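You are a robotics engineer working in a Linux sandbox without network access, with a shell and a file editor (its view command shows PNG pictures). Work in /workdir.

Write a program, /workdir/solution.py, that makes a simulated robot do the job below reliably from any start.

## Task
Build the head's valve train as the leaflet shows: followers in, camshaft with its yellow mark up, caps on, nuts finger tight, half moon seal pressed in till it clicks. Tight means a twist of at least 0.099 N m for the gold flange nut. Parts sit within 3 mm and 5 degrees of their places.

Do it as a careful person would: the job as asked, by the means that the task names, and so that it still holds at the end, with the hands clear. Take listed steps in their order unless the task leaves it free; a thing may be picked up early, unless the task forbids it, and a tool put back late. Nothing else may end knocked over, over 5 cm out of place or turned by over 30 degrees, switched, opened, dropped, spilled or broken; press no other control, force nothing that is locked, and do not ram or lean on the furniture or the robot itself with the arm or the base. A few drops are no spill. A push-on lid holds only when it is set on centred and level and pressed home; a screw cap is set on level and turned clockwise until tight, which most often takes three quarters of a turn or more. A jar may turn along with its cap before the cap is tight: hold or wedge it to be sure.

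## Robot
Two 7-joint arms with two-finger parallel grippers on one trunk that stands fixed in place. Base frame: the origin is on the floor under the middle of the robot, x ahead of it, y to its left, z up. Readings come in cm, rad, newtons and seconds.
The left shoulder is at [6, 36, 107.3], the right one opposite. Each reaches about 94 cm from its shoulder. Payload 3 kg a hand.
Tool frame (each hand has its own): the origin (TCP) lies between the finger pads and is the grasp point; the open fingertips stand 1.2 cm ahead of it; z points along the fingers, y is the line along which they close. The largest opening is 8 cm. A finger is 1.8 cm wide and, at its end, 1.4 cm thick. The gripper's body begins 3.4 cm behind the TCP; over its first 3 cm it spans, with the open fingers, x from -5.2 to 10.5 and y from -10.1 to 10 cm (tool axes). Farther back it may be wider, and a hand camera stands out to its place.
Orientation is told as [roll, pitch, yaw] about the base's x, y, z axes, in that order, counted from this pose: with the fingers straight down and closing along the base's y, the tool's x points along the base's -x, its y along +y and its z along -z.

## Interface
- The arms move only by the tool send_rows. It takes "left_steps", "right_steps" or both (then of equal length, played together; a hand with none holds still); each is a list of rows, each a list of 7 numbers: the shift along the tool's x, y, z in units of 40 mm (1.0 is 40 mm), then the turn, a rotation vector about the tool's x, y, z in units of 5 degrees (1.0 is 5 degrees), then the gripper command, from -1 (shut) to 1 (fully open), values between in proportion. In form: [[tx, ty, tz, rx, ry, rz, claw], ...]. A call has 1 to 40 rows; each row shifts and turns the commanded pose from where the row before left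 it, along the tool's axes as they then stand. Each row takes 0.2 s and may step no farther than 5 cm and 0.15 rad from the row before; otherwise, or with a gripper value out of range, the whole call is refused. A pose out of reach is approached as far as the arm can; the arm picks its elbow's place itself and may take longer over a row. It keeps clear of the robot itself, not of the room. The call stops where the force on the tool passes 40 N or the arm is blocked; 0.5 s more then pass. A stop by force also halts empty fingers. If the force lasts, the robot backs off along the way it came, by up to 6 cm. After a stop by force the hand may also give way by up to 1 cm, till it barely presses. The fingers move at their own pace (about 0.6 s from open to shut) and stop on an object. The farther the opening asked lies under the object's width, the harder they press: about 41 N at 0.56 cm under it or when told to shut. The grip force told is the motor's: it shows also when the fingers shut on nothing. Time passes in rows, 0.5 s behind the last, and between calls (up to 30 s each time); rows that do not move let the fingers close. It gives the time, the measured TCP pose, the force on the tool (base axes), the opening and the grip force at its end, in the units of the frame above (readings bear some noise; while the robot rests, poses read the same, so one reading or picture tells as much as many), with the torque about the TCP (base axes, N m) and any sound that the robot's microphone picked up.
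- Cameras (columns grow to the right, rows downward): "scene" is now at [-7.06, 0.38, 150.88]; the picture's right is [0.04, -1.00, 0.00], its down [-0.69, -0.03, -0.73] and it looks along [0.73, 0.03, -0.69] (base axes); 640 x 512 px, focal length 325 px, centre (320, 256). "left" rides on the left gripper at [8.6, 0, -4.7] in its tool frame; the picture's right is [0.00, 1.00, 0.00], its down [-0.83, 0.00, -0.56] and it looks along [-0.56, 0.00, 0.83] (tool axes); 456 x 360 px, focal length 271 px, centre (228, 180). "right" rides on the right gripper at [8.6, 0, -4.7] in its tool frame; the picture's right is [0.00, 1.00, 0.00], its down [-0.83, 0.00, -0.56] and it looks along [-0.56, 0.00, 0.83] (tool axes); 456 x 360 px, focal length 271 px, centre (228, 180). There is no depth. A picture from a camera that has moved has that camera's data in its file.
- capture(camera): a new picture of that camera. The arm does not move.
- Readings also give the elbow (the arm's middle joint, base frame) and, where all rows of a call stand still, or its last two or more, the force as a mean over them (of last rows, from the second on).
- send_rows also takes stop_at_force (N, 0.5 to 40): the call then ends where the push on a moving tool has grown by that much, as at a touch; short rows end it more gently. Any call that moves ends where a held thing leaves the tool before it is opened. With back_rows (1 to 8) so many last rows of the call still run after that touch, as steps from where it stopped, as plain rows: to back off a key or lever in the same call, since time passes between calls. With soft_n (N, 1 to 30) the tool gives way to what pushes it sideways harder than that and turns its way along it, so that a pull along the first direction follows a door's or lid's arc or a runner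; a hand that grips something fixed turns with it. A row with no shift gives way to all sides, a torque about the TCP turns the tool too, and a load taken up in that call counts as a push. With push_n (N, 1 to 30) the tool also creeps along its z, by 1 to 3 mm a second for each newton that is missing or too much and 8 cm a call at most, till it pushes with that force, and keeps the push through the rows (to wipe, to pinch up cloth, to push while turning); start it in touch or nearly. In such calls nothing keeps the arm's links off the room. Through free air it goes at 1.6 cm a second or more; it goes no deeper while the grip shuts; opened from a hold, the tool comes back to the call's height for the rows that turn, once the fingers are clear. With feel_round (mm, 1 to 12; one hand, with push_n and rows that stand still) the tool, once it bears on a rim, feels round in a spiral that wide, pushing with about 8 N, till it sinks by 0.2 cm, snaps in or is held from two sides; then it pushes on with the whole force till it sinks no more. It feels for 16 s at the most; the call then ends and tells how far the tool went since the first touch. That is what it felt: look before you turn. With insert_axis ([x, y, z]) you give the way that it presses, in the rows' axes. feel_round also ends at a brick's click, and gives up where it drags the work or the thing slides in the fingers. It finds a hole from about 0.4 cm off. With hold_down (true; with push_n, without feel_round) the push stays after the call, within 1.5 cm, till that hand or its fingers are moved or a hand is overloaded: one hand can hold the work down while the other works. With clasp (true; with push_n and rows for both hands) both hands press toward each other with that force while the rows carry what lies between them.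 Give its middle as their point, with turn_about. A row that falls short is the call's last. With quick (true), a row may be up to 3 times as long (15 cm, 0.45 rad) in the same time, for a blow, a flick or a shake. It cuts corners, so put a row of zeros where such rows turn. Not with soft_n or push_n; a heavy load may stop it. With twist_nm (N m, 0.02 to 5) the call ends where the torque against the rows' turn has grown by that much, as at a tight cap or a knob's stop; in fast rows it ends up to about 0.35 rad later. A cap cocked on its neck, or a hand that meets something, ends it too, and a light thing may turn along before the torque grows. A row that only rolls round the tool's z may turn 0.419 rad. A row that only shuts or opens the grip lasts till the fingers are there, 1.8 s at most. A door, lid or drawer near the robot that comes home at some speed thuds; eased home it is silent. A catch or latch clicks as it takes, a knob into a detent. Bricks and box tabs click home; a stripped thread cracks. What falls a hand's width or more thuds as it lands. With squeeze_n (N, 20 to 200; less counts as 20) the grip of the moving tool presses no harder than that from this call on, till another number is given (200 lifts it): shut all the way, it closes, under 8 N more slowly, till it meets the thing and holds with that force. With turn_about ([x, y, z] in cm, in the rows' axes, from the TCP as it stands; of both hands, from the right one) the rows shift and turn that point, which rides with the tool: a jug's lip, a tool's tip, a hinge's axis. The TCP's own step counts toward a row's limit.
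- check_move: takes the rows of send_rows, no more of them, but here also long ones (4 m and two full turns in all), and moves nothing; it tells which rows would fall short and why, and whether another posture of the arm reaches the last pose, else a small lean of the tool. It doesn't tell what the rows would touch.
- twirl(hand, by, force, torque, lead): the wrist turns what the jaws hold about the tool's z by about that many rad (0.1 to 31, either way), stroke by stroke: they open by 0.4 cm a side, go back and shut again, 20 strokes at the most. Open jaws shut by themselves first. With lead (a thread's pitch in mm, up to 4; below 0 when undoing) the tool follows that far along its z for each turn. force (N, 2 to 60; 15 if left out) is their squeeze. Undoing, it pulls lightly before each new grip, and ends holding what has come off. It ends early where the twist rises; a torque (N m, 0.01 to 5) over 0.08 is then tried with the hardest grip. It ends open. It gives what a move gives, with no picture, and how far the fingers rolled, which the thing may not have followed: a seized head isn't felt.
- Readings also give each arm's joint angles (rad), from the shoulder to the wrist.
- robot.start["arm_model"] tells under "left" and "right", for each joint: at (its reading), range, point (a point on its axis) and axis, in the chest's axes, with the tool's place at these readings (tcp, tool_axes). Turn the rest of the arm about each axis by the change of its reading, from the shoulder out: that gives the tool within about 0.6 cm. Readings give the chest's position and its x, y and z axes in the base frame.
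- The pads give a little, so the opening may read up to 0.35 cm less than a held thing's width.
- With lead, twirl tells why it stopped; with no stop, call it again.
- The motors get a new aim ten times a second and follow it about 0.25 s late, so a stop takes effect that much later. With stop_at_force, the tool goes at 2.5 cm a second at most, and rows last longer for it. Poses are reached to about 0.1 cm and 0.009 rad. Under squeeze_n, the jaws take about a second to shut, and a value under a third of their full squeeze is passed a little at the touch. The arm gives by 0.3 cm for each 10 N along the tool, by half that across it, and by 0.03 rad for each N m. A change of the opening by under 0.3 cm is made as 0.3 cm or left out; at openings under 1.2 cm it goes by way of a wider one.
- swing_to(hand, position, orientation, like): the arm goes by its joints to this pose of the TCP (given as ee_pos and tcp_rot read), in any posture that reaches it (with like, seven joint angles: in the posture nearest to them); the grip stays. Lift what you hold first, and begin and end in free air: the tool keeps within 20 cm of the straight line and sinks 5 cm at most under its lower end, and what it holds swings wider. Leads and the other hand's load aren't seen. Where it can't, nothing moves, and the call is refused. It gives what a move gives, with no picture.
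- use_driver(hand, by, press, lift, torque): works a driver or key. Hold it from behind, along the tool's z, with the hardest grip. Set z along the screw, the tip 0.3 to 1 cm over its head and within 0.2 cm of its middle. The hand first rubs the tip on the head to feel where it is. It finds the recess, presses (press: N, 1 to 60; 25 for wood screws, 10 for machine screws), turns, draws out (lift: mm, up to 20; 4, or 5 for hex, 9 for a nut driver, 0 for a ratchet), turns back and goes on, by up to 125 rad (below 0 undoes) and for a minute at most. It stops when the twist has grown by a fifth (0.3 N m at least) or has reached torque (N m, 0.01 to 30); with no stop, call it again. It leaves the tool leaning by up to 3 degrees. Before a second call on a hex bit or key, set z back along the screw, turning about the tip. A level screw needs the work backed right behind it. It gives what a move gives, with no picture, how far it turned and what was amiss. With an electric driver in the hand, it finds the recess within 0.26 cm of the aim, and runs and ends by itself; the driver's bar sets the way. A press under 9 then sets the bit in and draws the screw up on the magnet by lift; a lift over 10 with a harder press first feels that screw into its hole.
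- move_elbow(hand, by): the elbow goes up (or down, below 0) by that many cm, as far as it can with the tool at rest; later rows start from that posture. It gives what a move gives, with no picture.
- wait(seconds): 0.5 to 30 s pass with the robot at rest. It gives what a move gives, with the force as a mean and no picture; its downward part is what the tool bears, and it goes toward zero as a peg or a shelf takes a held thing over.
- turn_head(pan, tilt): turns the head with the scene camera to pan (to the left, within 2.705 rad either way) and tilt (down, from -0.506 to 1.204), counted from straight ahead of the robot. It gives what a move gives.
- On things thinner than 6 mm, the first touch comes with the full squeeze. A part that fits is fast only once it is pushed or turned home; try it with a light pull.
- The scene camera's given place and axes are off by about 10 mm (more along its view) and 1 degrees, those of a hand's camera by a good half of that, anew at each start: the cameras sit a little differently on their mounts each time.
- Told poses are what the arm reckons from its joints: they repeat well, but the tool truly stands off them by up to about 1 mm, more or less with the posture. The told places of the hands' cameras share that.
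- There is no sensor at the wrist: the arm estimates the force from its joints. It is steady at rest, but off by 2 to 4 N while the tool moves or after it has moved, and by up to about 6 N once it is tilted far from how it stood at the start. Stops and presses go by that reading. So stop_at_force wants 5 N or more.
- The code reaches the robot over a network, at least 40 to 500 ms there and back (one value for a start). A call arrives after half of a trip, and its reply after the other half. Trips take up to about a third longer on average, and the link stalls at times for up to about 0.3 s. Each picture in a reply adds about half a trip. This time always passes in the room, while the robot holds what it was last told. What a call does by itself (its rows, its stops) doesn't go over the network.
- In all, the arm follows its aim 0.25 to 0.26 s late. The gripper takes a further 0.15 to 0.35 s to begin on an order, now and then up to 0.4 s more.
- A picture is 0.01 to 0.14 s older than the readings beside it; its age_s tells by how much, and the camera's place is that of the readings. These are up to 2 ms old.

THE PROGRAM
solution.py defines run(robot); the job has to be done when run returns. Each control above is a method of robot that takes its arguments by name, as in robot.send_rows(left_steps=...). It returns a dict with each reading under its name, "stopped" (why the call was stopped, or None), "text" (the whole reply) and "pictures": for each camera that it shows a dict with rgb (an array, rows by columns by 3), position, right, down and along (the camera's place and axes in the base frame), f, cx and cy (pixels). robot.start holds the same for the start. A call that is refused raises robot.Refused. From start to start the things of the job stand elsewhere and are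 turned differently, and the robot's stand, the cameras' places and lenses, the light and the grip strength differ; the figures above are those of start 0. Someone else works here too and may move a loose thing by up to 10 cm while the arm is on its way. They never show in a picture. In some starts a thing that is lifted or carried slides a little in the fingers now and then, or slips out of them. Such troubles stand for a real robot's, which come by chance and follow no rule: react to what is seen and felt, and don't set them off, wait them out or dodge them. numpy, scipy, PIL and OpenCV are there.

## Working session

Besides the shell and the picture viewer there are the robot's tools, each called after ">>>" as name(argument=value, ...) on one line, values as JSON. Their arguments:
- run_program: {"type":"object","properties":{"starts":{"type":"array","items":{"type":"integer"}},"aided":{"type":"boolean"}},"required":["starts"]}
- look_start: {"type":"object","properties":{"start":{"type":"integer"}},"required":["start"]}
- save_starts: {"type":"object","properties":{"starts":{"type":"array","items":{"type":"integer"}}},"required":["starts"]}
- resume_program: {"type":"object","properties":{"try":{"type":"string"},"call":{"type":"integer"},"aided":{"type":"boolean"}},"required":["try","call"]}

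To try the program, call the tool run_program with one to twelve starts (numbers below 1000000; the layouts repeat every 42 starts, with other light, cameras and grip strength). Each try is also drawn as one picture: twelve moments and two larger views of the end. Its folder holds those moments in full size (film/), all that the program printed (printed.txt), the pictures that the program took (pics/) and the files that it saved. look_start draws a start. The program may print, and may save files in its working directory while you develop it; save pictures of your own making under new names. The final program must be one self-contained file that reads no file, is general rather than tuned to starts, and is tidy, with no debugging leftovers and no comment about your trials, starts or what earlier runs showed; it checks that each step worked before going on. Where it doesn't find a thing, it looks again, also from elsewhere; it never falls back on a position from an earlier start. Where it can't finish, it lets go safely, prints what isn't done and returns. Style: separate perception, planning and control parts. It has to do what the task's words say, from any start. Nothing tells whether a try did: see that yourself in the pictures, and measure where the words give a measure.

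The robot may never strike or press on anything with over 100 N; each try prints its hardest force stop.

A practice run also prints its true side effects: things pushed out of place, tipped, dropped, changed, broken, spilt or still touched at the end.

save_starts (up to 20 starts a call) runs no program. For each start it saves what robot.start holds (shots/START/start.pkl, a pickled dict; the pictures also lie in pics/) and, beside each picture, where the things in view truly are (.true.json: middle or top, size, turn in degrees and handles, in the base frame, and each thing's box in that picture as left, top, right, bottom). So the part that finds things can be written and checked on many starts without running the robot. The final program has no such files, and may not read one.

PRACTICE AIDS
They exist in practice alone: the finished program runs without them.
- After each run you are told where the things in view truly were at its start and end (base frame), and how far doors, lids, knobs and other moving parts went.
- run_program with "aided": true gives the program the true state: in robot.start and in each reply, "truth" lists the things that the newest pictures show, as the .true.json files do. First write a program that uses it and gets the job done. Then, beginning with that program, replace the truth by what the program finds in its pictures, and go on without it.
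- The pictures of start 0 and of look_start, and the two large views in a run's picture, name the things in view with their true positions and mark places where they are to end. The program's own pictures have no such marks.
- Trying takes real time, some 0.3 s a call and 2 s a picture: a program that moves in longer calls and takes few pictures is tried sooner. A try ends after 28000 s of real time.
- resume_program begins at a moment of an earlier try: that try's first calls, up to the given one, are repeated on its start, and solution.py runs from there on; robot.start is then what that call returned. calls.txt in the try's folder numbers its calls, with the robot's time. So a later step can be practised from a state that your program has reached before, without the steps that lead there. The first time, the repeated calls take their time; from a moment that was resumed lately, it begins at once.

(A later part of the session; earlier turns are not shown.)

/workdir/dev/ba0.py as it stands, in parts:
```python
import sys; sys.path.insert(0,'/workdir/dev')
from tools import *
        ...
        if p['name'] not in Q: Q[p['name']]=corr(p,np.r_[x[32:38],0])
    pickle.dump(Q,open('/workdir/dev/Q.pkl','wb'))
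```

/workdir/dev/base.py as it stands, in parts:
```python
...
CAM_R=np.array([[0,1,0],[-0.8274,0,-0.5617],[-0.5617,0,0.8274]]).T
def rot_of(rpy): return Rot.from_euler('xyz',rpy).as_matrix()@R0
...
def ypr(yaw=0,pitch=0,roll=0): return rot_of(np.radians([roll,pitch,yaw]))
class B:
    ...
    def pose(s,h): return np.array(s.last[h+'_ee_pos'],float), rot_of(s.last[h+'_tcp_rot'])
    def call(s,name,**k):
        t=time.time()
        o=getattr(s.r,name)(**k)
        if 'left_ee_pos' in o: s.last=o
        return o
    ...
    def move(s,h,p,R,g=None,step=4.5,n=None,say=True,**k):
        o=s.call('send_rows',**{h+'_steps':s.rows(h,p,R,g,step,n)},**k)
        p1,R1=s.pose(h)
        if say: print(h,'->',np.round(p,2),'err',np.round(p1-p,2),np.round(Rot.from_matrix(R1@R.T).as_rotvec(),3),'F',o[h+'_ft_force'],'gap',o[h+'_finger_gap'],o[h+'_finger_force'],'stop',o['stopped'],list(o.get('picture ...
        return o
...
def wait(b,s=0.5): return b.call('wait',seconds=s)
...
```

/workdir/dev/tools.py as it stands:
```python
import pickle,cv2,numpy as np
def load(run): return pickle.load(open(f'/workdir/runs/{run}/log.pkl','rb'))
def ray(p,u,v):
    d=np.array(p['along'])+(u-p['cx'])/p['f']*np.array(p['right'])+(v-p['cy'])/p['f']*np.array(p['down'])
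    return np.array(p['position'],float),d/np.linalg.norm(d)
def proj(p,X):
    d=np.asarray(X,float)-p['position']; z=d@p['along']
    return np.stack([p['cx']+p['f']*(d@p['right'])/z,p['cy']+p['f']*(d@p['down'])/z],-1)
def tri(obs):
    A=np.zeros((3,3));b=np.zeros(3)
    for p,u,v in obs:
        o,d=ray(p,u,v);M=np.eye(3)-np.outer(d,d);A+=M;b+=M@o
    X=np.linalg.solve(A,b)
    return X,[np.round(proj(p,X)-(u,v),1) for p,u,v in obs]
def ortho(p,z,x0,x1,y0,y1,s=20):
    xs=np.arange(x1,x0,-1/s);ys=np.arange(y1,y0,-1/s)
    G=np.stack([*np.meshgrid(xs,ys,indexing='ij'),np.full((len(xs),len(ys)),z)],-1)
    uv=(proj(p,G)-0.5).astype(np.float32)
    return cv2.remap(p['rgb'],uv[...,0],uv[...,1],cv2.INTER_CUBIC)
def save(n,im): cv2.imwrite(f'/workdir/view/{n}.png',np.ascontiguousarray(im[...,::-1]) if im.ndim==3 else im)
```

>>> run_program(starts=[0])

```text
start 0: the program ran to its end; ended at 95 s after 87 calls; force stops 0; side effects: none; picture: runs/008_start0/film.png
truly, at the start (base frame, cm): cam follower middle [65.1, 27.5, 74.3], turned -95.0 degrees; cam follower middle [64.6, 21.3, 74.3], turned -95.0 degrees; cam follower middle [71.1, 26.9, 74.3], turned -95.0 degrees; cam follower middle [70.5, 20.8, 74.3], turned -95.0 degrees; cam follower middle [77.1, 26.4, 74.3], turned -95.0 degrees; cam follower middle [76.5, 20.2, 74.3], turned -95.0 degrees; new camshaft middle [64.5, -1.0, 76.2], turned -90.0 degrees; cam cap middle [70.5, -27.6, 73.8], turned -2.0 degrees; cam cap middle [75.1, -27.8, 73.8], turned -2.0 degrees; cam cap middle [79.7, -27.9, 73.8], turned -2.0 degrees; gold flange nut middle [61.4, -22.9, 73.3], turned -92.0 degrees; gold flange nut middle [61.3, -27.4, 73.3], turned -92.0 degrees; gold flange nut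 middle [61.2, -31.9, 73.3], turned -92.0 degrees; gold flange nut middle [66.0, -23.0, 73.3], turned -92.0 degrees; gold flange nut middle [65.9, -27.5, 73.3], turned -92.0 degrees; gold flange nut middle [65.8, -32.0, 73.3], turned -92.0 degrees
truly, at the end (base frame, cm): cam follower middle [79.6, 1.7, 82.5], turned -116.0 degrees; cam follower middle [79.5, 5.9, 81.0], turned -90.0 degrees; cam follower middle [79.4, 11.5, 82.3], turned -95.0 degrees; new camshaft middle [64.5, -1.0, 76.2], turned -90.0 degrees; cam cap middle [70.5, -27.6, 73.8], turned -2.0 degrees; cam cap middle [75.1, -27.8, 73.8], turned -2.0 degrees; cam cap middle [79.7, -27.9, 73.8], turned -2.0 degrees; gold flange nut middle [61.4, -22.9, 73.3], turned -92.0 degrees; gold flange nut middle [61.3, -27.4, 73.3], turned -92.0 degrees; gold flange nut middle [61.2, -31.9, 73.3], turned -92.0 degrees; gold flange nut middle [66.0, -23.0, 73.3], turned -92.0 degrees; gold flange nut middle [65.9, -27.5, 73.3], turned -92.0 degrees; gold flange nut middle [65.8, -32.0, 73.3], turned -92.0 degrees; half moon seal middle [86.2, -28.1, 73.7], turned -92.0 degrees; valve train leaflet middle [104.4, -1.0, 94.3], turned -90.0 degrees; camshaft rest middle [64.4, 1.1, 73.8], turned -90.0 degrees
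rr [ 0.02 -0.03  0.05] [0.004 0.    0.002] F [-1.6, 0.9, -1.3] gap 2.89 41.0 stop None [] t 44.8
   fine [ 0.05 -0.05 -0.15] 0.0027
   fine [-0.05  0.08  0.01] 0.01
   fine [ 0.03 -0.03  0.01] 0.0027
shift [79.64, 5.78, 84.4] [0.0, 0.002, -1.569] F [-1.3, 1.3, -0.2] T [-0.1, -0.04, 0.09] gap 2.89 41.1 stop stopped in row 7 (left hand): the force on the tool changed by as much as was asked; the commanded pose now lies on the row's line, as far along as the tool got {'time': 53.5, 'stopped in row 7 (left hand)': "the force on the tool changed by as much as was asked; the commanded pose now lies on the row's line, as far along as the tool got"}
 [79.69, 5.8, 84.49] [0.0, 0.002, -1.569] F [-2.7, 1.5, 0.8] T [-0.13, -0.07, 0.08] gap 2.89 41.1 stop None {'time': 54.7}
grip [79.7, 5.81, 84.36] [0.0, 0.002, -1.569] F [-0.5, 1.0, -0.6] T [-0.1, -0.12, 0.14] gap 3.79 0.1 stop None {'time': 56.4}
shift [79.73, 5.79, 93.38] [-0.002, 0.002, -1.569] F [0.1, 0.8, -0.9] T [-0.12, -0.04, -0.04] gap 3.79 0.0 stop None {'time': 59.6}
left -> [64.6 21.3 93. ] err [-0.01 -0.08  0.01] [0.002 0.    0.002] F [-0.7, 0.2, -0.9] gap 4.58 0.0 stop None [] t 62.5
left -> [64.6 21.3 81. ] err [-0.01  0.08  0.04] [0.002 0.    0.002] F [-1.4, 1.8, -0.9] gap 4.58 0.1 stop None [] t 64.5
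   fine [ 0.02 -0.05  0.03] 0.0027
   fine [ 0.02  0.03 -0.08] 0.01
   fine [-0.07  0.03  0.04] 0.0027
from pic [64.58 21.23 75.99] [-1.2000e-03  1.4000e-03 -1.5692e+00] [64.53 21.33 75.94] [0.0, 0.002, -1.569]
grip [64.54, 21.32, 75.95] [0.0, 0.002, -1.569] F [-0.6, 1.6, -0.1] T [-0.18, 0.03, 0.06] gap 2.87 40.7 stop None {'time': 72.9}
shift [64.46, 21.39, 92.99] [-0.002, 0.002, -1.569] F [-0.8, 2.2, -1.1] T [-0.16, -0.19, 0.0] gap 2.87 41.8 stop None {'time': 74.8}
left -> [79.84  1.65 93.  ] err [-0.68  0.82 -0.02] [ 0.002 -0.003  0.002] F [-0.7, 1.1, -0.7] gap 2.87 40.9 stop None [] t 77.4
   fine [-0.51  0.62  4.95] 0.0035
   fine [-0.5   0.48  3.33] 0.0035
   fine [-0.53  0.42  2.1 ] 0.004
shift [79.27, 2.07, 85.26] [0.002, 0.002, -1.569] F [-1.3, 0.4, -1.2] T [-0.06, -0.23, 0.02] gap 2.87 40.4 stop None {'time': 88.3}
 [79.28, 2.07, 85.3] [0.003, 0.002, -1.569] F [-1.2, 0.5, -1.2] T [-0.06, -0.22, 0.02] gap 2.87 41.1 stop None {'time': 89.5}
grip [79.28, 2.07, 85.3] [0.003, 0.002, -1.569] F [-1.2, 0.4, -0.7] T [-0.05, -0.24, 0.02] gap 3.77 0.0 stop None {'time': 91.2}
shift [79.13, 2.17, 93.32] [0.007, -0.002, -1.569] F [-0.6, 1.3, -0.8] T [-0.15, -0.15, 0.05] gap 3.77 0.1 stop None {'time': 94.3}
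```

```bash
cd /workdir; cut -c1-220 runs/008_start0/printed.txt | head -32; cat > dev/sheet.py <<'E'
import sys; sys.path.insert(0,'/workdir/dev')
from tools import *
# sheet.py run cols crop(h) [first last]
L=load(sys.argv[1]); cols=int(sys.argv[2]); hh=int(sys.argv[3])
if len(sys.argv)>4: L=L[int(sys.argv[4]):int(sys.argv[5])]
ims=[]
for p in L:
    im=np.ascontiguousarray(p['rgb'][::-1,::-1][:hh]) if p['cam']!='scene' else cv2.resize(p['rgb'],(456,360))[:hh].copy()
    cv2.putText(im,str(p['name']),(4,hh-8),0,0.6,(255,255,0),2); ims.append(im)
while len(ims)%cols: ims.append(0*ims[0])
save('a',np.vstack([np.hstack(ims[i:i+cols]) for i in range(0,len(ims),cols)]))
E
python3 dev/sheet.py 008_start0 4 260 0 16
```

```text
right -> [ 50 -45 105] err [-0.07  0.04  0.06] [0.    0.    0.002] F [1.3, 0.1, -1.5] gap 8.0 0.0 stop None [] t 2.2
left -> [76.5 20.2 93. ] err [-0.03 -0.06  0.06] [ 0.     0.001 -0.003] F [-0.7, 1.3, -0.4] gap 4.6 0.0 stop None [] t 5.3
left -> [76.5 20.2 81. ] err [ 0.02  0.06 -0.07] [-0.     0.002  0.002] F [-1.3, 1.3, -0.4] gap 4.6 0.0 stop None [] t 6.7
   fine [-0.01 -0.01 -0.02] 0.0027
from pic [76.56 20.1  75.9 ] [ 8.0000e-04 -3.0000e-04 -1.5695e+00] [76.49 20.19 75.88] [0.002, 0.0, -1.569]
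grip [76.49, 20.19, 75.89] [0.002, 0.0, -1.569] F [-1.8, 0.4, -0.9] T [-0.15, -0.14, 0.07] gap 2.87 40.7 stop None {'time': 11.0}
shift [76.45, 20.2, 92.83] [0.0, 0.0, -1.569] F [-0.1, 1.8, -2.0] T [-0.24, -0.13, 0.07] gap 2.87 41.1 stop None {'time': 13.0}
left -> [79.54 11.15 93.  ] err [-0.05  0.    0.06] [ 0.002 -0.002  0.002] F [-1.2, 1.5, -1.8] gap 2.87 41.2 stop None [] t 14.5
   fine [ 0.09 -0.02 -0.02] 0.0027
   fine [-0.05 -0.03  0.08] 0.0027
   fine [ 0.06 -0.02 -0.05] 0.0075
shift [79.62, 11.18, 84.27] [0.002, 0.0, -1.578] F [-1.0, 1.6, 0.2] T [-0.1, -0.21, 0.04] gap 2.86 41.2 stop stopped in row 8 (left hand): the force on the tool changed by as much as was asked; the commanded pose now lie
 [79.62, 11.18, 84.28] [0.002, 0.0, -1.578] F [-1.0, 1.7, 0.2] T [-0.1, -0.22, 0.04] gap 2.86 40.5 stop None {'time': 24.6}
grip [79.64, 11.17, 84.29] [-0.007, 0.0, -1.578] F [-0.9, 1.4, 0.5] T [-0.13, -0.23, 0.05] gap 3.86 0.0 stop None {'time': 26.4}
shift [79.53, 11.19, 93.27] [-0.004, -0.002, -1.58] F [-0.4, 0.9, -0.3] T [-0.15, -0.08, 0.09] gap 3.86 0.0 stop None {'time': 29.6}
left -> [70.5 20.8 93. ] err [-0.02 -0.06  0.02] [ 0.    -0.004  0.002] F [-0.9, 2.2, -0.1] gap 4.56 0.0 stop None [] t 31.3
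left -> [70.5 20.8 81. ] err [ 0.   -0.08 -0.02] [ 0.002 -0.    -0.   ] F [-0.7, 1.3, -0.5] gap 4.56 0.2 stop None [] t 32.6
   fine [-0.03  0.06 -0.03] 0.0027
   fine [-0.03  0.06 -0.04] 0.0027
   fine [-0.03 -0.03  0.06] 0.0075
from pic [70.51 20.66 76.  ] [ 4.0000e-04 -7.8000e-03 -1.5703e+00] [70.47 20.77 75.96] [0.002, -0.007, -1.569]
grip [70.55, 20.76, 75.98] [0.002, -0.007, -1.569] F [-0.7, 1.4, 0.2] T [-0.29, -0.19, -0.03] gap 2.87 40.3 stop None {'time': 41.0}
shift [70.57, 20.78, 92.98] [-0.002, -0.007, -1.571] F [-0.7, 2.3, -2.3] T [-0.33, -0.2, -0.02] gap 2.87 40.5 stop None {'time': 43.0}
left -> [79.69  5.85 93.  ] err [ 0.02 -0.03  0.05] [0.004 0.    0.002] F [-1.6, 0.9, -1.3] gap 2.89 41.0 stop None [] t 44.8
   fine [ 0.05 -0.05 -0.15] 0.0027
   fine [-0.05  0.08  0.01] 0.01
   fine [ 0.03 -0.03  0.01] 0.0027
shift [79.64, 5.78, 84.4] [0.0, 0.002, -1.569] F [-1.3, 1.3, -0.2] T [-0.1, -0.04, 0.09] gap 2.89 41.1 stop stopped in row 7 (left hand): the force on the tool changed by as much as was asked; the commanded pose now lies
 [79.69, 5.8, 84.49] [0.0, 0.002, -1.569] F [-2.7, 1.5, 0.8] T [-0.13, -0.07, 0.08] gap 2.89 41.1 stop None {'time': 54.7}
grip [79.7, 5.81, 84.36] [0.0, 0.002, -1.569] F [-0.5, 1.0, -0.6] T [-0.1, -0.12, 0.14] gap 3.79 0.1 stop None {'time': 56.4}
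shift [79.73, 5.79, 93.38] [-0.002, 0.002, -1.569] F [0.1, 0.8, -0.9] T [-0.12, -0.04, -0.04] gap 3.79 0.0 stop None {'time': 59.6}
left -> [64.6 21.3 93. ] err [-0.01 -0.08  0.01] [0.002 0.    0.002] F [-0.7, 0.2, -0.9] gap 4.58 0.0 stop None [] t 62.5
```

View /workdir/view/a.png

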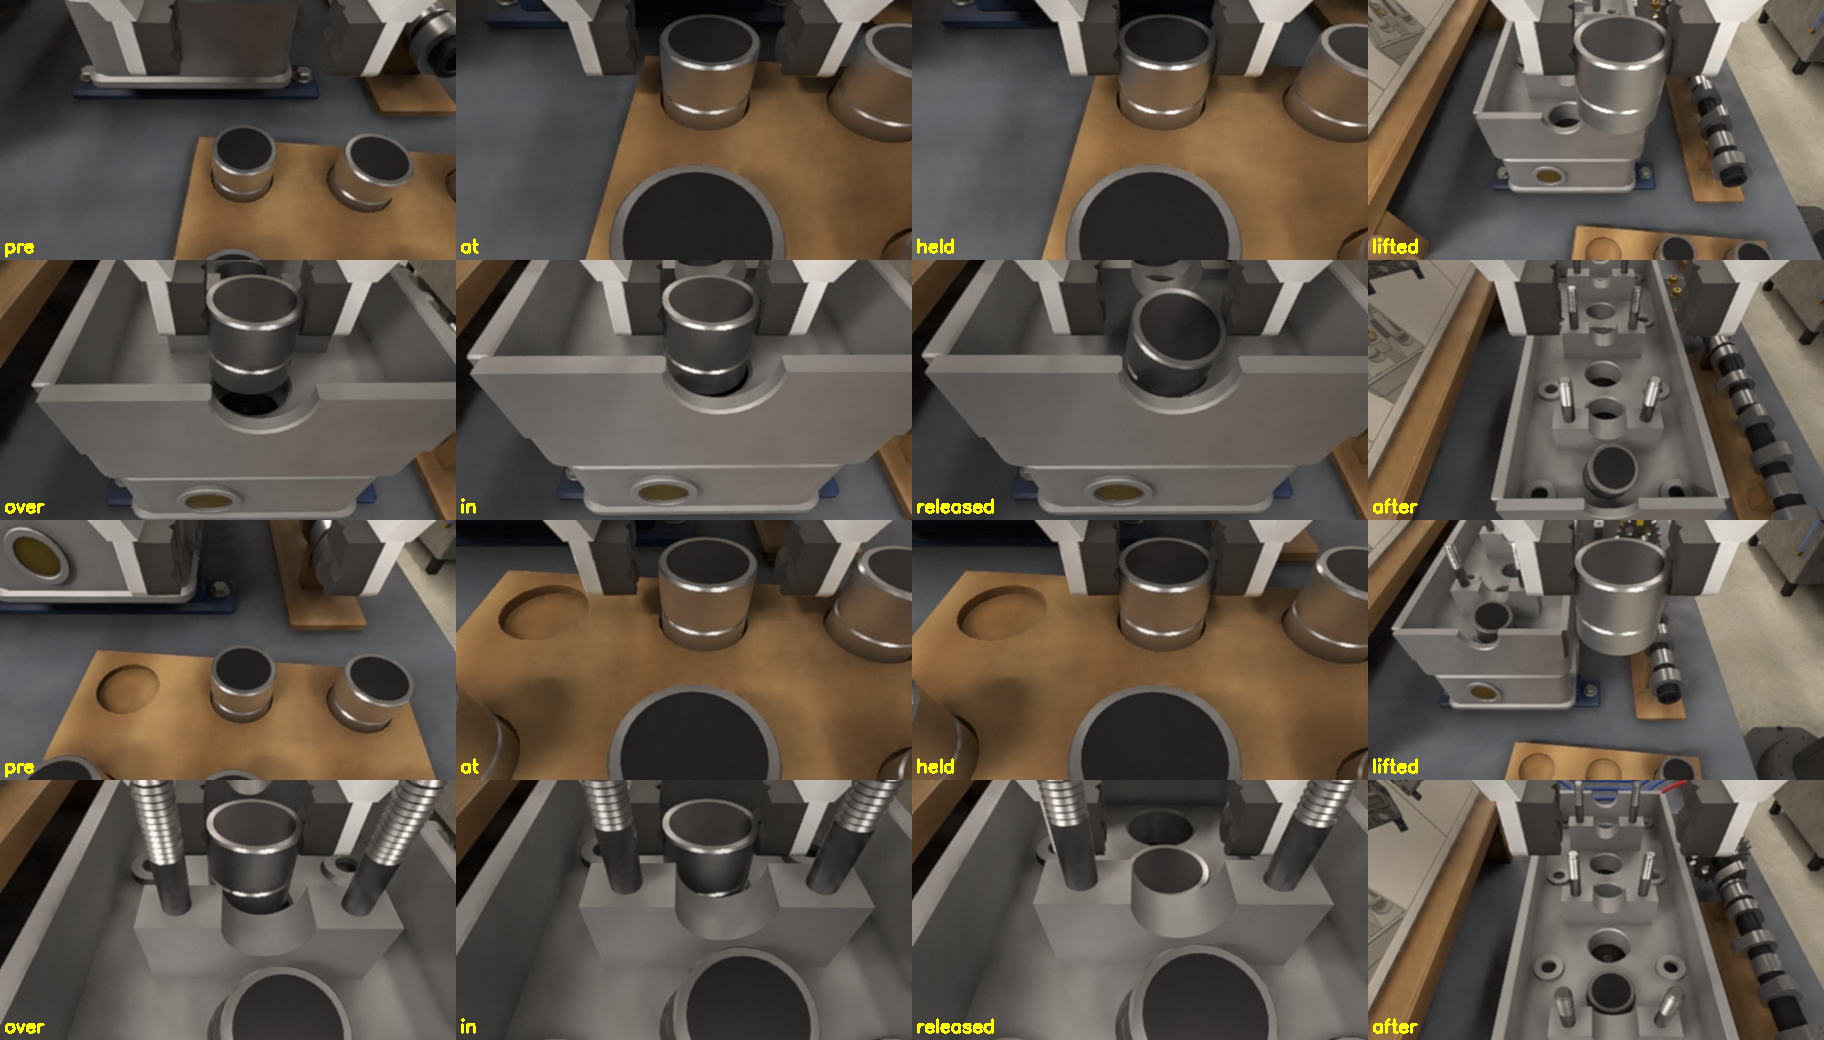

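```bash
cd /workdir; python3 -c "
import sys; sys.path.insert(0,'dev')
from base import *
np.set_printoptions(precision=3,suppress=True)
for s in range(6):
    d=pickle.load(open(f'shots/{s}/start.pkl','rb'))
    for h in ('left','right'):
        p=d['pictures'][h]; R=rot_of(d[h+'_tcp_rot']); C=np.stack([p['right'],p['down'],p['along']],1)
        m=d['arm_model'][h]
        print(s,h,R.T@(p['position']-d[h+'_ee_pos']),Rot.from_matrix(CAM_R.T@R.T@C).as_rotvec()*1000, np.array(m['tcp'])+[0,0,107.3]-d[h+'_ee_pos'], np.array(m['tool_axes'])@(p['position']-m['tcp']-[0,0,107.3]))
"
cat > dev/e5.py <<'E'
def run(robot):
    b=B(robot); h='left'
    np.set_printoptions(precision=3,suppress=True,linewidth=170)
    b.move('right',[50,-45,105],ypr())
    cmd=list(b.pose(h))
    def go(p,R,still=2,n=None,tag=''):
        p0,Ra=cmd; rv=Rot.from_matrix(Ra.T@R).as_rotvec(); d=np.array(p)-p0
        n=n or int(max(1,np.ceil(np.linalg.norm(d)/4),np.ceil(np.linalg.norm(rv)/0.14)))
        rows=[[*map(float,(Ra@Rot.from_rotvec(rv*i/n).as_matrix()).T@d/n/4),*map(float,np.degrees(rv/n)/5),1] for i in range(n)]+[[0,0,0,0,0,0,1]]*still
        o=b.call('send_rows',left_steps=rows); cmd[:]=np.array(p,float),R
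        q,Q=b.pose(h); s=f'{tag} d {d} err {q-p} {Rot.from_matrix(Q@R.T).as_rotvec()}'
        o=wait(b,1); q2,Q=b.pose(h); print(s,'later',q2-q,np.array(o['left_joint angles']),o['time'])
        return q2
    R=ypr(-90); T=np.array([79.5,11,93.])
    go(T,R)
    for i in range(2): go(T,R,tag='zero')
    for k in range(8): go(T+[0.03*(k+1),0,0],R,tag='x+')
    for k in range(8): go(T+[0.24-0.03*(k+1),0,0],R,tag='x-')
    for k in range(6): go(T+[0,0.03*(k+1),0],R,tag='y+')
    for k in range(3):
        go(T+[0,0,2],R,tag='up'); go(T,R,tag='down')
    for k in range(3):
        go(T+[0,0,2],R,tag='up'); go(T,R,n=10,tag='down slow')
    for k in range(3):
        go(T+[-10,10,4],R,tag='far'); go(T,R,tag='back')
E
cat dev/base.py dev/e5.py > solution.py
```

```text
0 left [ 8.52 -0.1  -4.74] [ 0.    -0.347  0.59 ] [-0.01 -0.02  0.02] [ 8.51  -0.081 -4.719]
0 right [ 8.59   0.057 -4.71 ] [-0.582 -0.623  1.312] [-0.03  0.   -0.01] [ 8.558  0.049 -4.723]
1 left [ 8.5    0.063 -4.7  ] [-2.44  -0.097  1.247] [ 0.01 -0.01  0.  ] [ 8.507  0.073 -4.705]
1 right [ 8.65  0.04 -4.74] [-1.359 -0.233  1.997] [ 0.   -0.01 -0.  ] [ 8.651  0.045 -4.737]
2 left [ 8.64 -0.03 -4.73] [-1.082  1.21  -0.009] [0.01 0.01 0.02] [ 8.649 -0.039 -4.713]
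2 right [ 8.52   0.    -4.743] [-0.475  0.419  0.79 ] [0.01 0.01 0.  ] [ 8.53  -0.017 -4.742]
3 left [ 8.46  -0.093 -4.703] [-0.588  1.655  0.969] [0.01 0.01 0.01] [ 8.464 -0.103 -4.702]
3 right [ 8.54  0.11 -4.75] [0.278 1.614 0.992] [ 0.02  0.   -0.  ] [ 8.559  0.108 -4.753]
4 left [ 8.65 -0.12 -4.73] [-0.306 -0.388  1.75 ] [0.   0.01 0.  ] [ 8.653 -0.135 -4.725]
4 right [ 8.501 -0.01  -4.717] [-0.358  0.585  1.108] [-0.01  0.01 -0.01] [ 8.494 -0.016 -4.721]
5 left [ 8.62 -0.07 -4.72] [-0.056 -1.74   0.492] [0.01 0.   0.  ] [ 8.632 -0.074 -4.716]
5 right [ 8.5   0.01 -4.74] [-0.721 -1.778  0.992] [0.01 0.01 0.01] [ 8.51  -0.006 -4.729]
```

>>> run_program(starts=[0])

```text
start 0: the program ran to its end; ended at 140 s after 87 calls; force stops 0; side effects: none; picture: runs/009_start0/film.png
truly, at the start (base frame, cm): cam follower middle [65.1, 27.5, 74.3], turned -95.0 degrees; cam follower middle [64.6, 21.3, 74.3], turned -95.0 degrees; cam follower middle [71.1, 26.9, 74.3], turned -95.0 degrees; cam follower middle [70.5, 20.8, 74.3], turned -95.0 degrees; cam follower middle [77.1, 26.4, 74.3], turned -95.0 degrees; cam follower middle [76.5, 20.2, 74.3], turned -95.0 degrees; new camshaft middle [64.5, -1.0, 76.2], turned -90.0 degrees; cam cap middle [70.5, -27.6, 73.8], turned -2.0 degrees; cam cap middle [75.1, -27.8, 73.8], turned -2.0 degrees; cam cap middle [79.7, -27.9, 73.8], turned -2.0 degrees; gold flange nut middle [61.4, -22.9, 73.3], turned -92.0 degrees; gold flange nut middle [61.3, -27.4, 73.3], turned -92.0 degrees; gold flange nut middle [61.2, -31.9, 73.3], turned -92.0 degrees; gold flange nut middle [66.0, -23.0, 73.3], turned -92.0 degrees; gold flange nut middle [65.9, -27.5, 73.3], turned -92.0 degrees; gold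 flange nut middle [65.8, -32.0, 73.3], turned -92.0 degrees
truly, at the end (base frame, cm): cam follower middle [65.1, 27.5, 74.3], turned -95.0 degrees; cam follower middle [64.6, 21.3, 74.3], turned -95.0 degrees; cam follower middle [71.1, 26.9, 74.3], turned -95.0 degrees; cam follower middle [70.5, 20.8, 74.3], turned -95.0 degrees; cam follower middle [77.1, 26.4, 74.3], turned -95.0 degrees; cam follower middle [76.5, 20.2, 74.3], turned -95.0 degrees; new camshaft middle [64.5, -1.0, 76.2], turned -90.0 degrees; cam cap middle [70.5, -27.6, 73.8], turned -2.0 degrees; cam cap middle [75.1, -27.8, 73.8], turned -2.0 degrees; cam cap middle [79.7, -27.9, 73.8], turned -2.0 degrees; gold flange nut middle [61.4, -22.9, 73.3], turned -92.0 degrees; gold flange nut middle [61.3, -27.4, 73.3], turned -92.0 degrees; gold flange nut middle [61.2, -31.9, 73.3], turned -92.0 degrees; gold flange nut middle [66.0, -23.0, 73.3], turned -92.0 degrees; gold flange nut middle [65.9, -27.5, 73.3], turned -92.0 degrees; gold flange nut middle [65.8, -32.0, 73.3], turned -92.0 degrees
6 -0.03 -0.01] [ 0.002 -0.002 -0.002] later [ 0.   -0.01  0.01] [ 0.157  0.934  0.3    1.031 -0.26   1.21  -1.141] 83.8
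up d [0. 0. 2.] err [-0.05  0.   -0.02] [ 0.002 -0.002 -0.002] later [0.   0.01 0.  ] [ 0.157  0.916  0.302  1.011 -0.255  1.246 -1.145] 86.7
down d [ 0.  0. -2.] err [-0.04 -0.03 -0.06] [ 0.002 -0.002 -0.002] later [0.   0.   0.02] [ 0.157  0.934  0.298  1.031 -0.258  1.21  -1.141] 89.7
up d [0. 0. 2.] err [-0.03  0.02  0.01] [ 0.002 -0.002 -0.002] later [0.01 0.01 0.  ] [ 0.159  0.916  0.302  1.009 -0.255  1.248 -1.145] 92.6
down d [ 0.  0. -2.] err [-0.04 -0.01  0.01] [ 0.002 -0.002 -0.002] later [-0.01  0.    0.01] [ 0.157  0.934  0.298  1.03  -0.258  1.21  -1.141] 95.5
up d [0. 0. 2.] err [-0.05  0.01  0.01] [ 0.002 -0.002 -0.002] later [0.01 0.   0.  ] [ 0.159  0.916  0.3    1.009 -0.253  1.248 -1.147] 98.4
down slow d [ 0.  0. -2.] err [-0.04 -0.01  0.  ] [ 0.002 -0.002 -0.002] later [ 0.01 -0.01  0.01] [ 0.159  0.934  0.297  1.03  -0.257  1.21  -1.143] 103.3
up d [0. 0. 2.] err [-0.03  0.01 -0.02] [ 0.002 -0.002 -0.002] later [ 0.    0.01 -0.01] [ 0.159  0.916  0.298  1.009 -0.253  1.248 -1.147] 106.3
down slow d [ 0.  0. -2.] err [-0.02  0.    0.01] [ 0.002 -0.002 -0.002] later [0.01 0.   0.  ] [ 0.159  0.934  0.295  1.028 -0.257  1.211 -1.143] 111.0
up d [0. 0. 2.] err [ 0.03  0.05 -0.02] [ 0.002 -0.002 -0.002] later [ 0.01  0.   -0.01] [ 0.161  0.918  0.298  1.005 -0.251  1.248 -1.147] 114.0
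down slow d [ 0.  0. -2.] err [ 0.01 -0.05  0.  ] [ 0.002 -0.002 -0.002] later [0. 0. 0.] [ 0.161  0.935  0.295  1.025 -0.255  1.211 -1.143] 119.0
far d [-10.  10.   4.] err [-0.07  0.01  0.  ] [ 0.002 -0.002 -0.002] later [ 0.02 -0.03 -0.06] [-0.068  0.433  0.339  1.768 -0.175  0.967 -1.232] 122.5
back d [ 10. -10.  -4.] err [-0.03 -0.04  0.04] [ 0.003 -0.002 -0.003] later [-0.01  0.01 -0.03] [ 0.157  0.932  0.298  1.031 -0.258  1.21  -1.141] 126.1
far d [-10.  10.   4.] err [-0.04 -0.02 -0.02] [ 0.002 -0.002 -0.001] later [0.01 0.   0.01] [-0.072  0.435  0.344  1.768 -0.176  0.969 -1.23 ] 129.6
back d [ 10. -10.  -4.] err [-0.01 -0.01  0.01] [ 0.004 -0.002 -0.001] later [0.   0.01 0.02] [ 0.157  0.935  0.3    1.028 -0.26   1.211 -1.141] 133.2
far d [-10.  10.   4.] err [-0.05  0.01 -0.03] [ 0.002 -0.002 -0.004] later [0.01 0.01 0.02] [-0.075  0.435  0.347  1.768 -0.178  0.969 -1.23 ] 136.7
back d [ 10. -10.  -4.] err [-0.02 -0.03  0.  ] [ 0.003 -0.002 -0.001] later [0.01 0.01 0.02] [ 0.155  0.937  0.304  1.026 -0.264  1.211 -1.14 ] 140.2
```

```bash
cd /workdir; cat runs/009_start0/printed.txt | head -30
```

```text
right -> [ 50 -45 105] err [-0.07  0.   -0.04] [0.    0.    0.002] F [1.2, 1.1, -1.3] gap 8.0 0.0 stop None [] t 2.2
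 d [ 11.76  -4.66 -11.14] err [-0.08  0.01  0.  ] [ 0.002 -0.002 -0.003] later [0.   0.   0.01] [ 0.155  0.93   0.302  1.035 -0.26   1.208 -1.14 ] 7.3
zero d [0. 0. 0.] err [-0.08  0.01  0.01] [ 0.002 -0.002 -0.002] later [0. 0. 0.] [ 0.155  0.93   0.302  1.035 -0.26   1.208 -1.141] 10.2
zero d [0. 0. 0.] err [-0.08  0.01  0.01] [ 0.002 -0.002 -0.002] later [0. 0. 0.] [ 0.155  0.93   0.302  1.035 -0.26   1.208 -1.14 ] 13.2
x+ d [0.03 0.   0.  ] err [-0.02  0.02 -0.01] [ 0.002 -0.002 -0.002] later [0.   0.01 0.  ] [ 0.155  0.935  0.302  1.026 -0.262  1.211 -1.141] 16.2
x+ d [0.03 0.   0.  ] err [-0.05  0.02 -0.01] [ 0.002 -0.002 -0.002] later [0.   0.01 0.  ] [ 0.155  0.935  0.302  1.026 -0.262  1.211 -1.141] 19.1
x+ d [0.03 0.   0.  ] err [-0.08  0.03 -0.01] [ 0.002 -0.002 -0.002] later [0. 0. 0.] [ 0.155  0.935  0.302  1.026 -0.262  1.211 -1.141] 22.1
x+ d [0.03 0.   0.  ] err [-0.02  0.03  0.  ] [ 0.002 -0.002 -0.002] later [0. 0. 0.] [ 0.157  0.941  0.3    1.018 -0.262  1.216 -1.143] 25.0
x+ d [0.03 0.   0.  ] err [-0.05  0.03  0.  ] [ 0.002 -0.002 -0.002] later [0. 0. 0.] [ 0.157  0.941  0.3    1.018 -0.262  1.216 -1.143] 27.9
x+ d [0.03 0.   0.  ] err [-0.08  0.03  0.  ] [ 0.002 -0.002 -0.002] later [0. 0. 0.] [ 0.157  0.941  0.3    1.018 -0.262  1.216 -1.143] 30.8
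x+ d [0.03 0.   0.  ] err [-0.02  0.04  0.01] [ 0.002 -0.002 -0.002] later [0.01 0.   0.01] [ 0.159  0.946  0.3    1.007 -0.262  1.22  -1.145] 33.7
x+ d [0.03 0.   0.  ] err [-0.04  0.04  0.02] [ 0.002 -0.002 -0.002] later [0. 0. 0.] [ 0.159  0.946  0.3    1.007 -0.262  1.22  -1.145] 36.7
x- d [-0.03  0.    0.  ] err [-0.01  0.04  0.02] [ 0.002 -0.002 -0.002] later [-0.01  0.    0.  ] [ 0.159  0.946  0.3    1.007 -0.262  1.22  -1.145] 39.6
x- d [-0.03  0.    0.  ] err [0.02 0.04 0.02] [ 0.002 -0.002 -0.002] later [0. 0. 0.] [ 0.159  0.946  0.3    1.007 -0.262  1.22  -1.145] 42.5
x- d [-0.03  0.    0.  ] err [-0.05  0.05  0.01] [ 0.002 -0.002 -0.002] later [0. 0. 0.] [ 0.157  0.941  0.3    1.018 -0.262  1.216 -1.143] 45.5
x- d [-0.03  0.    0.  ] err [-0.02  0.05  0.01] [ 0.002 -0.002 -0.002] later [-0.01 -0.01  0.  ] [ 0.157  0.941  0.3    1.018 -0.262  1.216 -1.143] 48.4
x- d [-0.03  0.    0.  ] err [0.   0.05 0.01] [ 0.002 -0.002 -0.002] later [0.01 0.   0.  ] [ 0.157  0.941  0.3    1.018 -0.262  1.216 -1.143] 51.4
x- d [-0.03  0.    0.  ] err [-0.06  0.03 -0.01] [ 0.002 -0.002 -0.002] later [0.01 0.   0.  ] [ 0.155  0.935  0.3    1.026 -0.26   1.211 -1.141] 54.3
x- d [-0.03  0.    0.  ] err [-0.03  0.02 -0.01] [ 0.002 -0.002 -0.002] later [0. 0. 0.] [ 0.155  0.935  0.3    1.026 -0.26   1.211 -1.141] 57.3
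x- d [-0.03  0.    0.  ] err [ 0.    0.02 -0.01] [ 0.002 -0.002 -0.002] later [0. 0. 0.] [ 0.155  0.935  0.3    1.026 -0.26   1.211 -1.141] 60.2
y+ d [0.   0.03 0.  ] err [ 0.   -0.01 -0.01] [ 0.002 -0.002 -0.002] later [0. 0. 0.] [ 0.155  0.935  0.3    1.026 -0.26   1.211 -1.141] 63.2
y+ d [0.   0.03 0.  ] err [ 0.   -0.03 -0.01] [ 0.002 -0.002 -0.002] later [ 0.   -0.01  0.  ] [ 0.155  0.935  0.3    1.026 -0.26   1.211 -1.141] 66.1
y+ d [0.   0.03 0.  ] err [ 0.01 -0.07 -0.01] [ 0.002 -0.002 -0.002] later [-0.01  0.01  0.  ] [ 0.155  0.935  0.3    1.026 -0.26   1.211 -1.141] 69.0
y+ d [0.   0.03 0.  ] err [-0.01  0.02  0.01] [ 0.002 -0.002 -0.002] later [0.   0.01 0.  ] [ 0.154  0.934  0.302  1.03  -0.26   1.21  -1.143] 72.0
y+ d [0.   0.03 0.  ] err [-0.01 -0.01  0.01] [ 0.002 -0.002 -0.002] later [0.   0.01 0.  ] [ 0.154  0.934  0.302  1.03  -0.26   1.21  -1.143] 75.0
y+ d [0.   0.03 0.  ] err [-0.01 -0.04  0.01] [ 0.002 -0.002 -0.002] later [0. 0. 0.] [ 0.154  0.934  0.302  1.03  -0.26   1.21  -1.143] 77.9
up d [ 0.   -0.18  2.  ] err [-0.05 -0.01 -0.03] [ 0.002 -0.002 -0.002] later [-0.01  0.   -0.02] [ 0.157  0.916  0.304  1.011 -0.257  1.246 -1.145] 80.8
down d [ 0.  0. -2.] err [-0.06 -0.03 -0.01] [ 0.002 -0.002 -0.002] later [ 0.   -0.01  0.01] [ 0.157  0.934  0.3    1.031 -0.26   1.21  -1.141] 83.8
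up d [0. 0. 2.] err [-0.05  0.   -0.02] [ 0.002 -0.002 -0.002] later [0.   0.01 0.  ] [ 0.157  0.916  0.302  1.011 -0.255  1.246 -1.145] 86.7
down d [ 0.  0. -2.] err [-0.04 -0.03 -0.06] [ 0.002 -0.002 -0.002] later [0.   0.   0.02] [ 0.157  0.934  0.298  1.031 -0.258  1.21  -1.141] 89.7
```

```bash
cd /workdir; python3 -c "
import sys; sys.path.insert(0,'dev')
from base import *
from tools import load
np.set_printoptions(precision=3,suppress=True)
for p in load('006_start0')[::2]:
    t,R=p['tcp']; C=np.stack([p['right'],p['down'],p['along']],1)
    print(p['name'],R.T@(p['position']-t),Rot.from_matrix(CAM_R.T@R.T@C).as_rotvec()*1000,p['position']-t-R@[8.56,0,-4.72])
"
```

```text
L0 [ 8.49 -0.08 -4.7 ] [-0.222 -0.066  0.541] [ 0.07 -0.08 -0.02]
L2 [ 8.498  0.019 -4.703] [-0.295 -0.852  0.368] [ 0.057 -0.029 -0.022]
L4 [ 8.501  0.061 -4.747] [-0.163 -1.349 -0.071] [ 0.061 -0.059  0.027]
L6 [ 8.477 -0.023 -4.725] [-0.086  0.71  -0.469] [ 0.03  -0.081 -0.011]
L8 [ 8.556 -0.091 -4.701] [ 0.371 -0.987 -0.334] [ 0.007 -0.091 -0.018]
R1 [ 8.552  0.067 -4.758] [-0.285 -0.015  0.584] [0.015 0.066 0.036]
R3 [ 8.517 -0.043 -4.734] [ 0.039 -0.02   1.623] [0.044 0.044 0.011]
R5 [ 8.502 -0.019 -4.724] [-0.669  0.706  0.091] [ 0.05   0.034 -0.008]
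R7 [ 8.594  0.072 -4.743] [ 0.684 -0.647 -0.44 ] [0.027 0.074 0.023]
S0 [ 8.526  0.002 -4.73 ] [-1.271  1.056  0.941] [0.023 0.025 0.01 ]
S2 [ 8.596  0.069 -4.726] [-0.517 -0.326  0.6  ] [0.023 0.074 0.006]
C0 [ 8.543  0.072 -4.72 ] [ 0.573 -0.441  0.684] [0.017 0.072 0.   ]
C2 [ 8.571  0.06  -4.762] [-0.016  0.4    0.934] [-0.001  0.06   0.043]
```

```bash
cd /workdir; cat > /tmp/t.py <<'E'
import sys; sys.path.insert(0,'/workdir/dev')
from tools import *
Q=pickle.load(open('dev/Q.pkl','rb'))
def ruled(p,z,x0,x1,y0,y1,s):
    im=ortho(p,z,x0,x1,y0,y1,s)
    for y in range(int(np.ceil(y0)),int(y1)+1):
        u=int((y1-y)*s); cv2.line(im,(u,0),(u,8),(255,255,0)); cv2.putText(im,str(y),(u-8,20),0,.4,(255,255,0))
    for x in range(int(np.ceil(x0)),int(x1)+1):
        v=int((x1-x)*s); cv2.line(im,(0,v),(8,v),(255,255,0)); cv2.putText(im,str(x),(10,v+4),0,.4,(255,255,0))
    return im
a=ruled(Q['C2'],76.2,60,69,-19,17,50); b=ruled(Q['C0'],76.2,60,69,-19,17,50)
def C(n,x0,y0,w,h,s): return cv2.resize(np.ascontiguousarray(Q[n]['rgb'][::-1,::-1][y0:y0+h,x0:x0+w]),None,fx=s,fy=s,interpolation=cv2.INTER_CUBIC)
c=np.hstack([C('S0',205,128,75,70,6),C('S1',215,148,75,70,6),C('S2',165,128,75,70,6),C('S3',185,125,75,70,6)])
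c=np.clip(255*(c/255.)**.6,0,255).astype(np.uint8)
save('a',np.vstack([a,b,c]))
E
python3 /tmp/t.py
```

```text
(no output)
```

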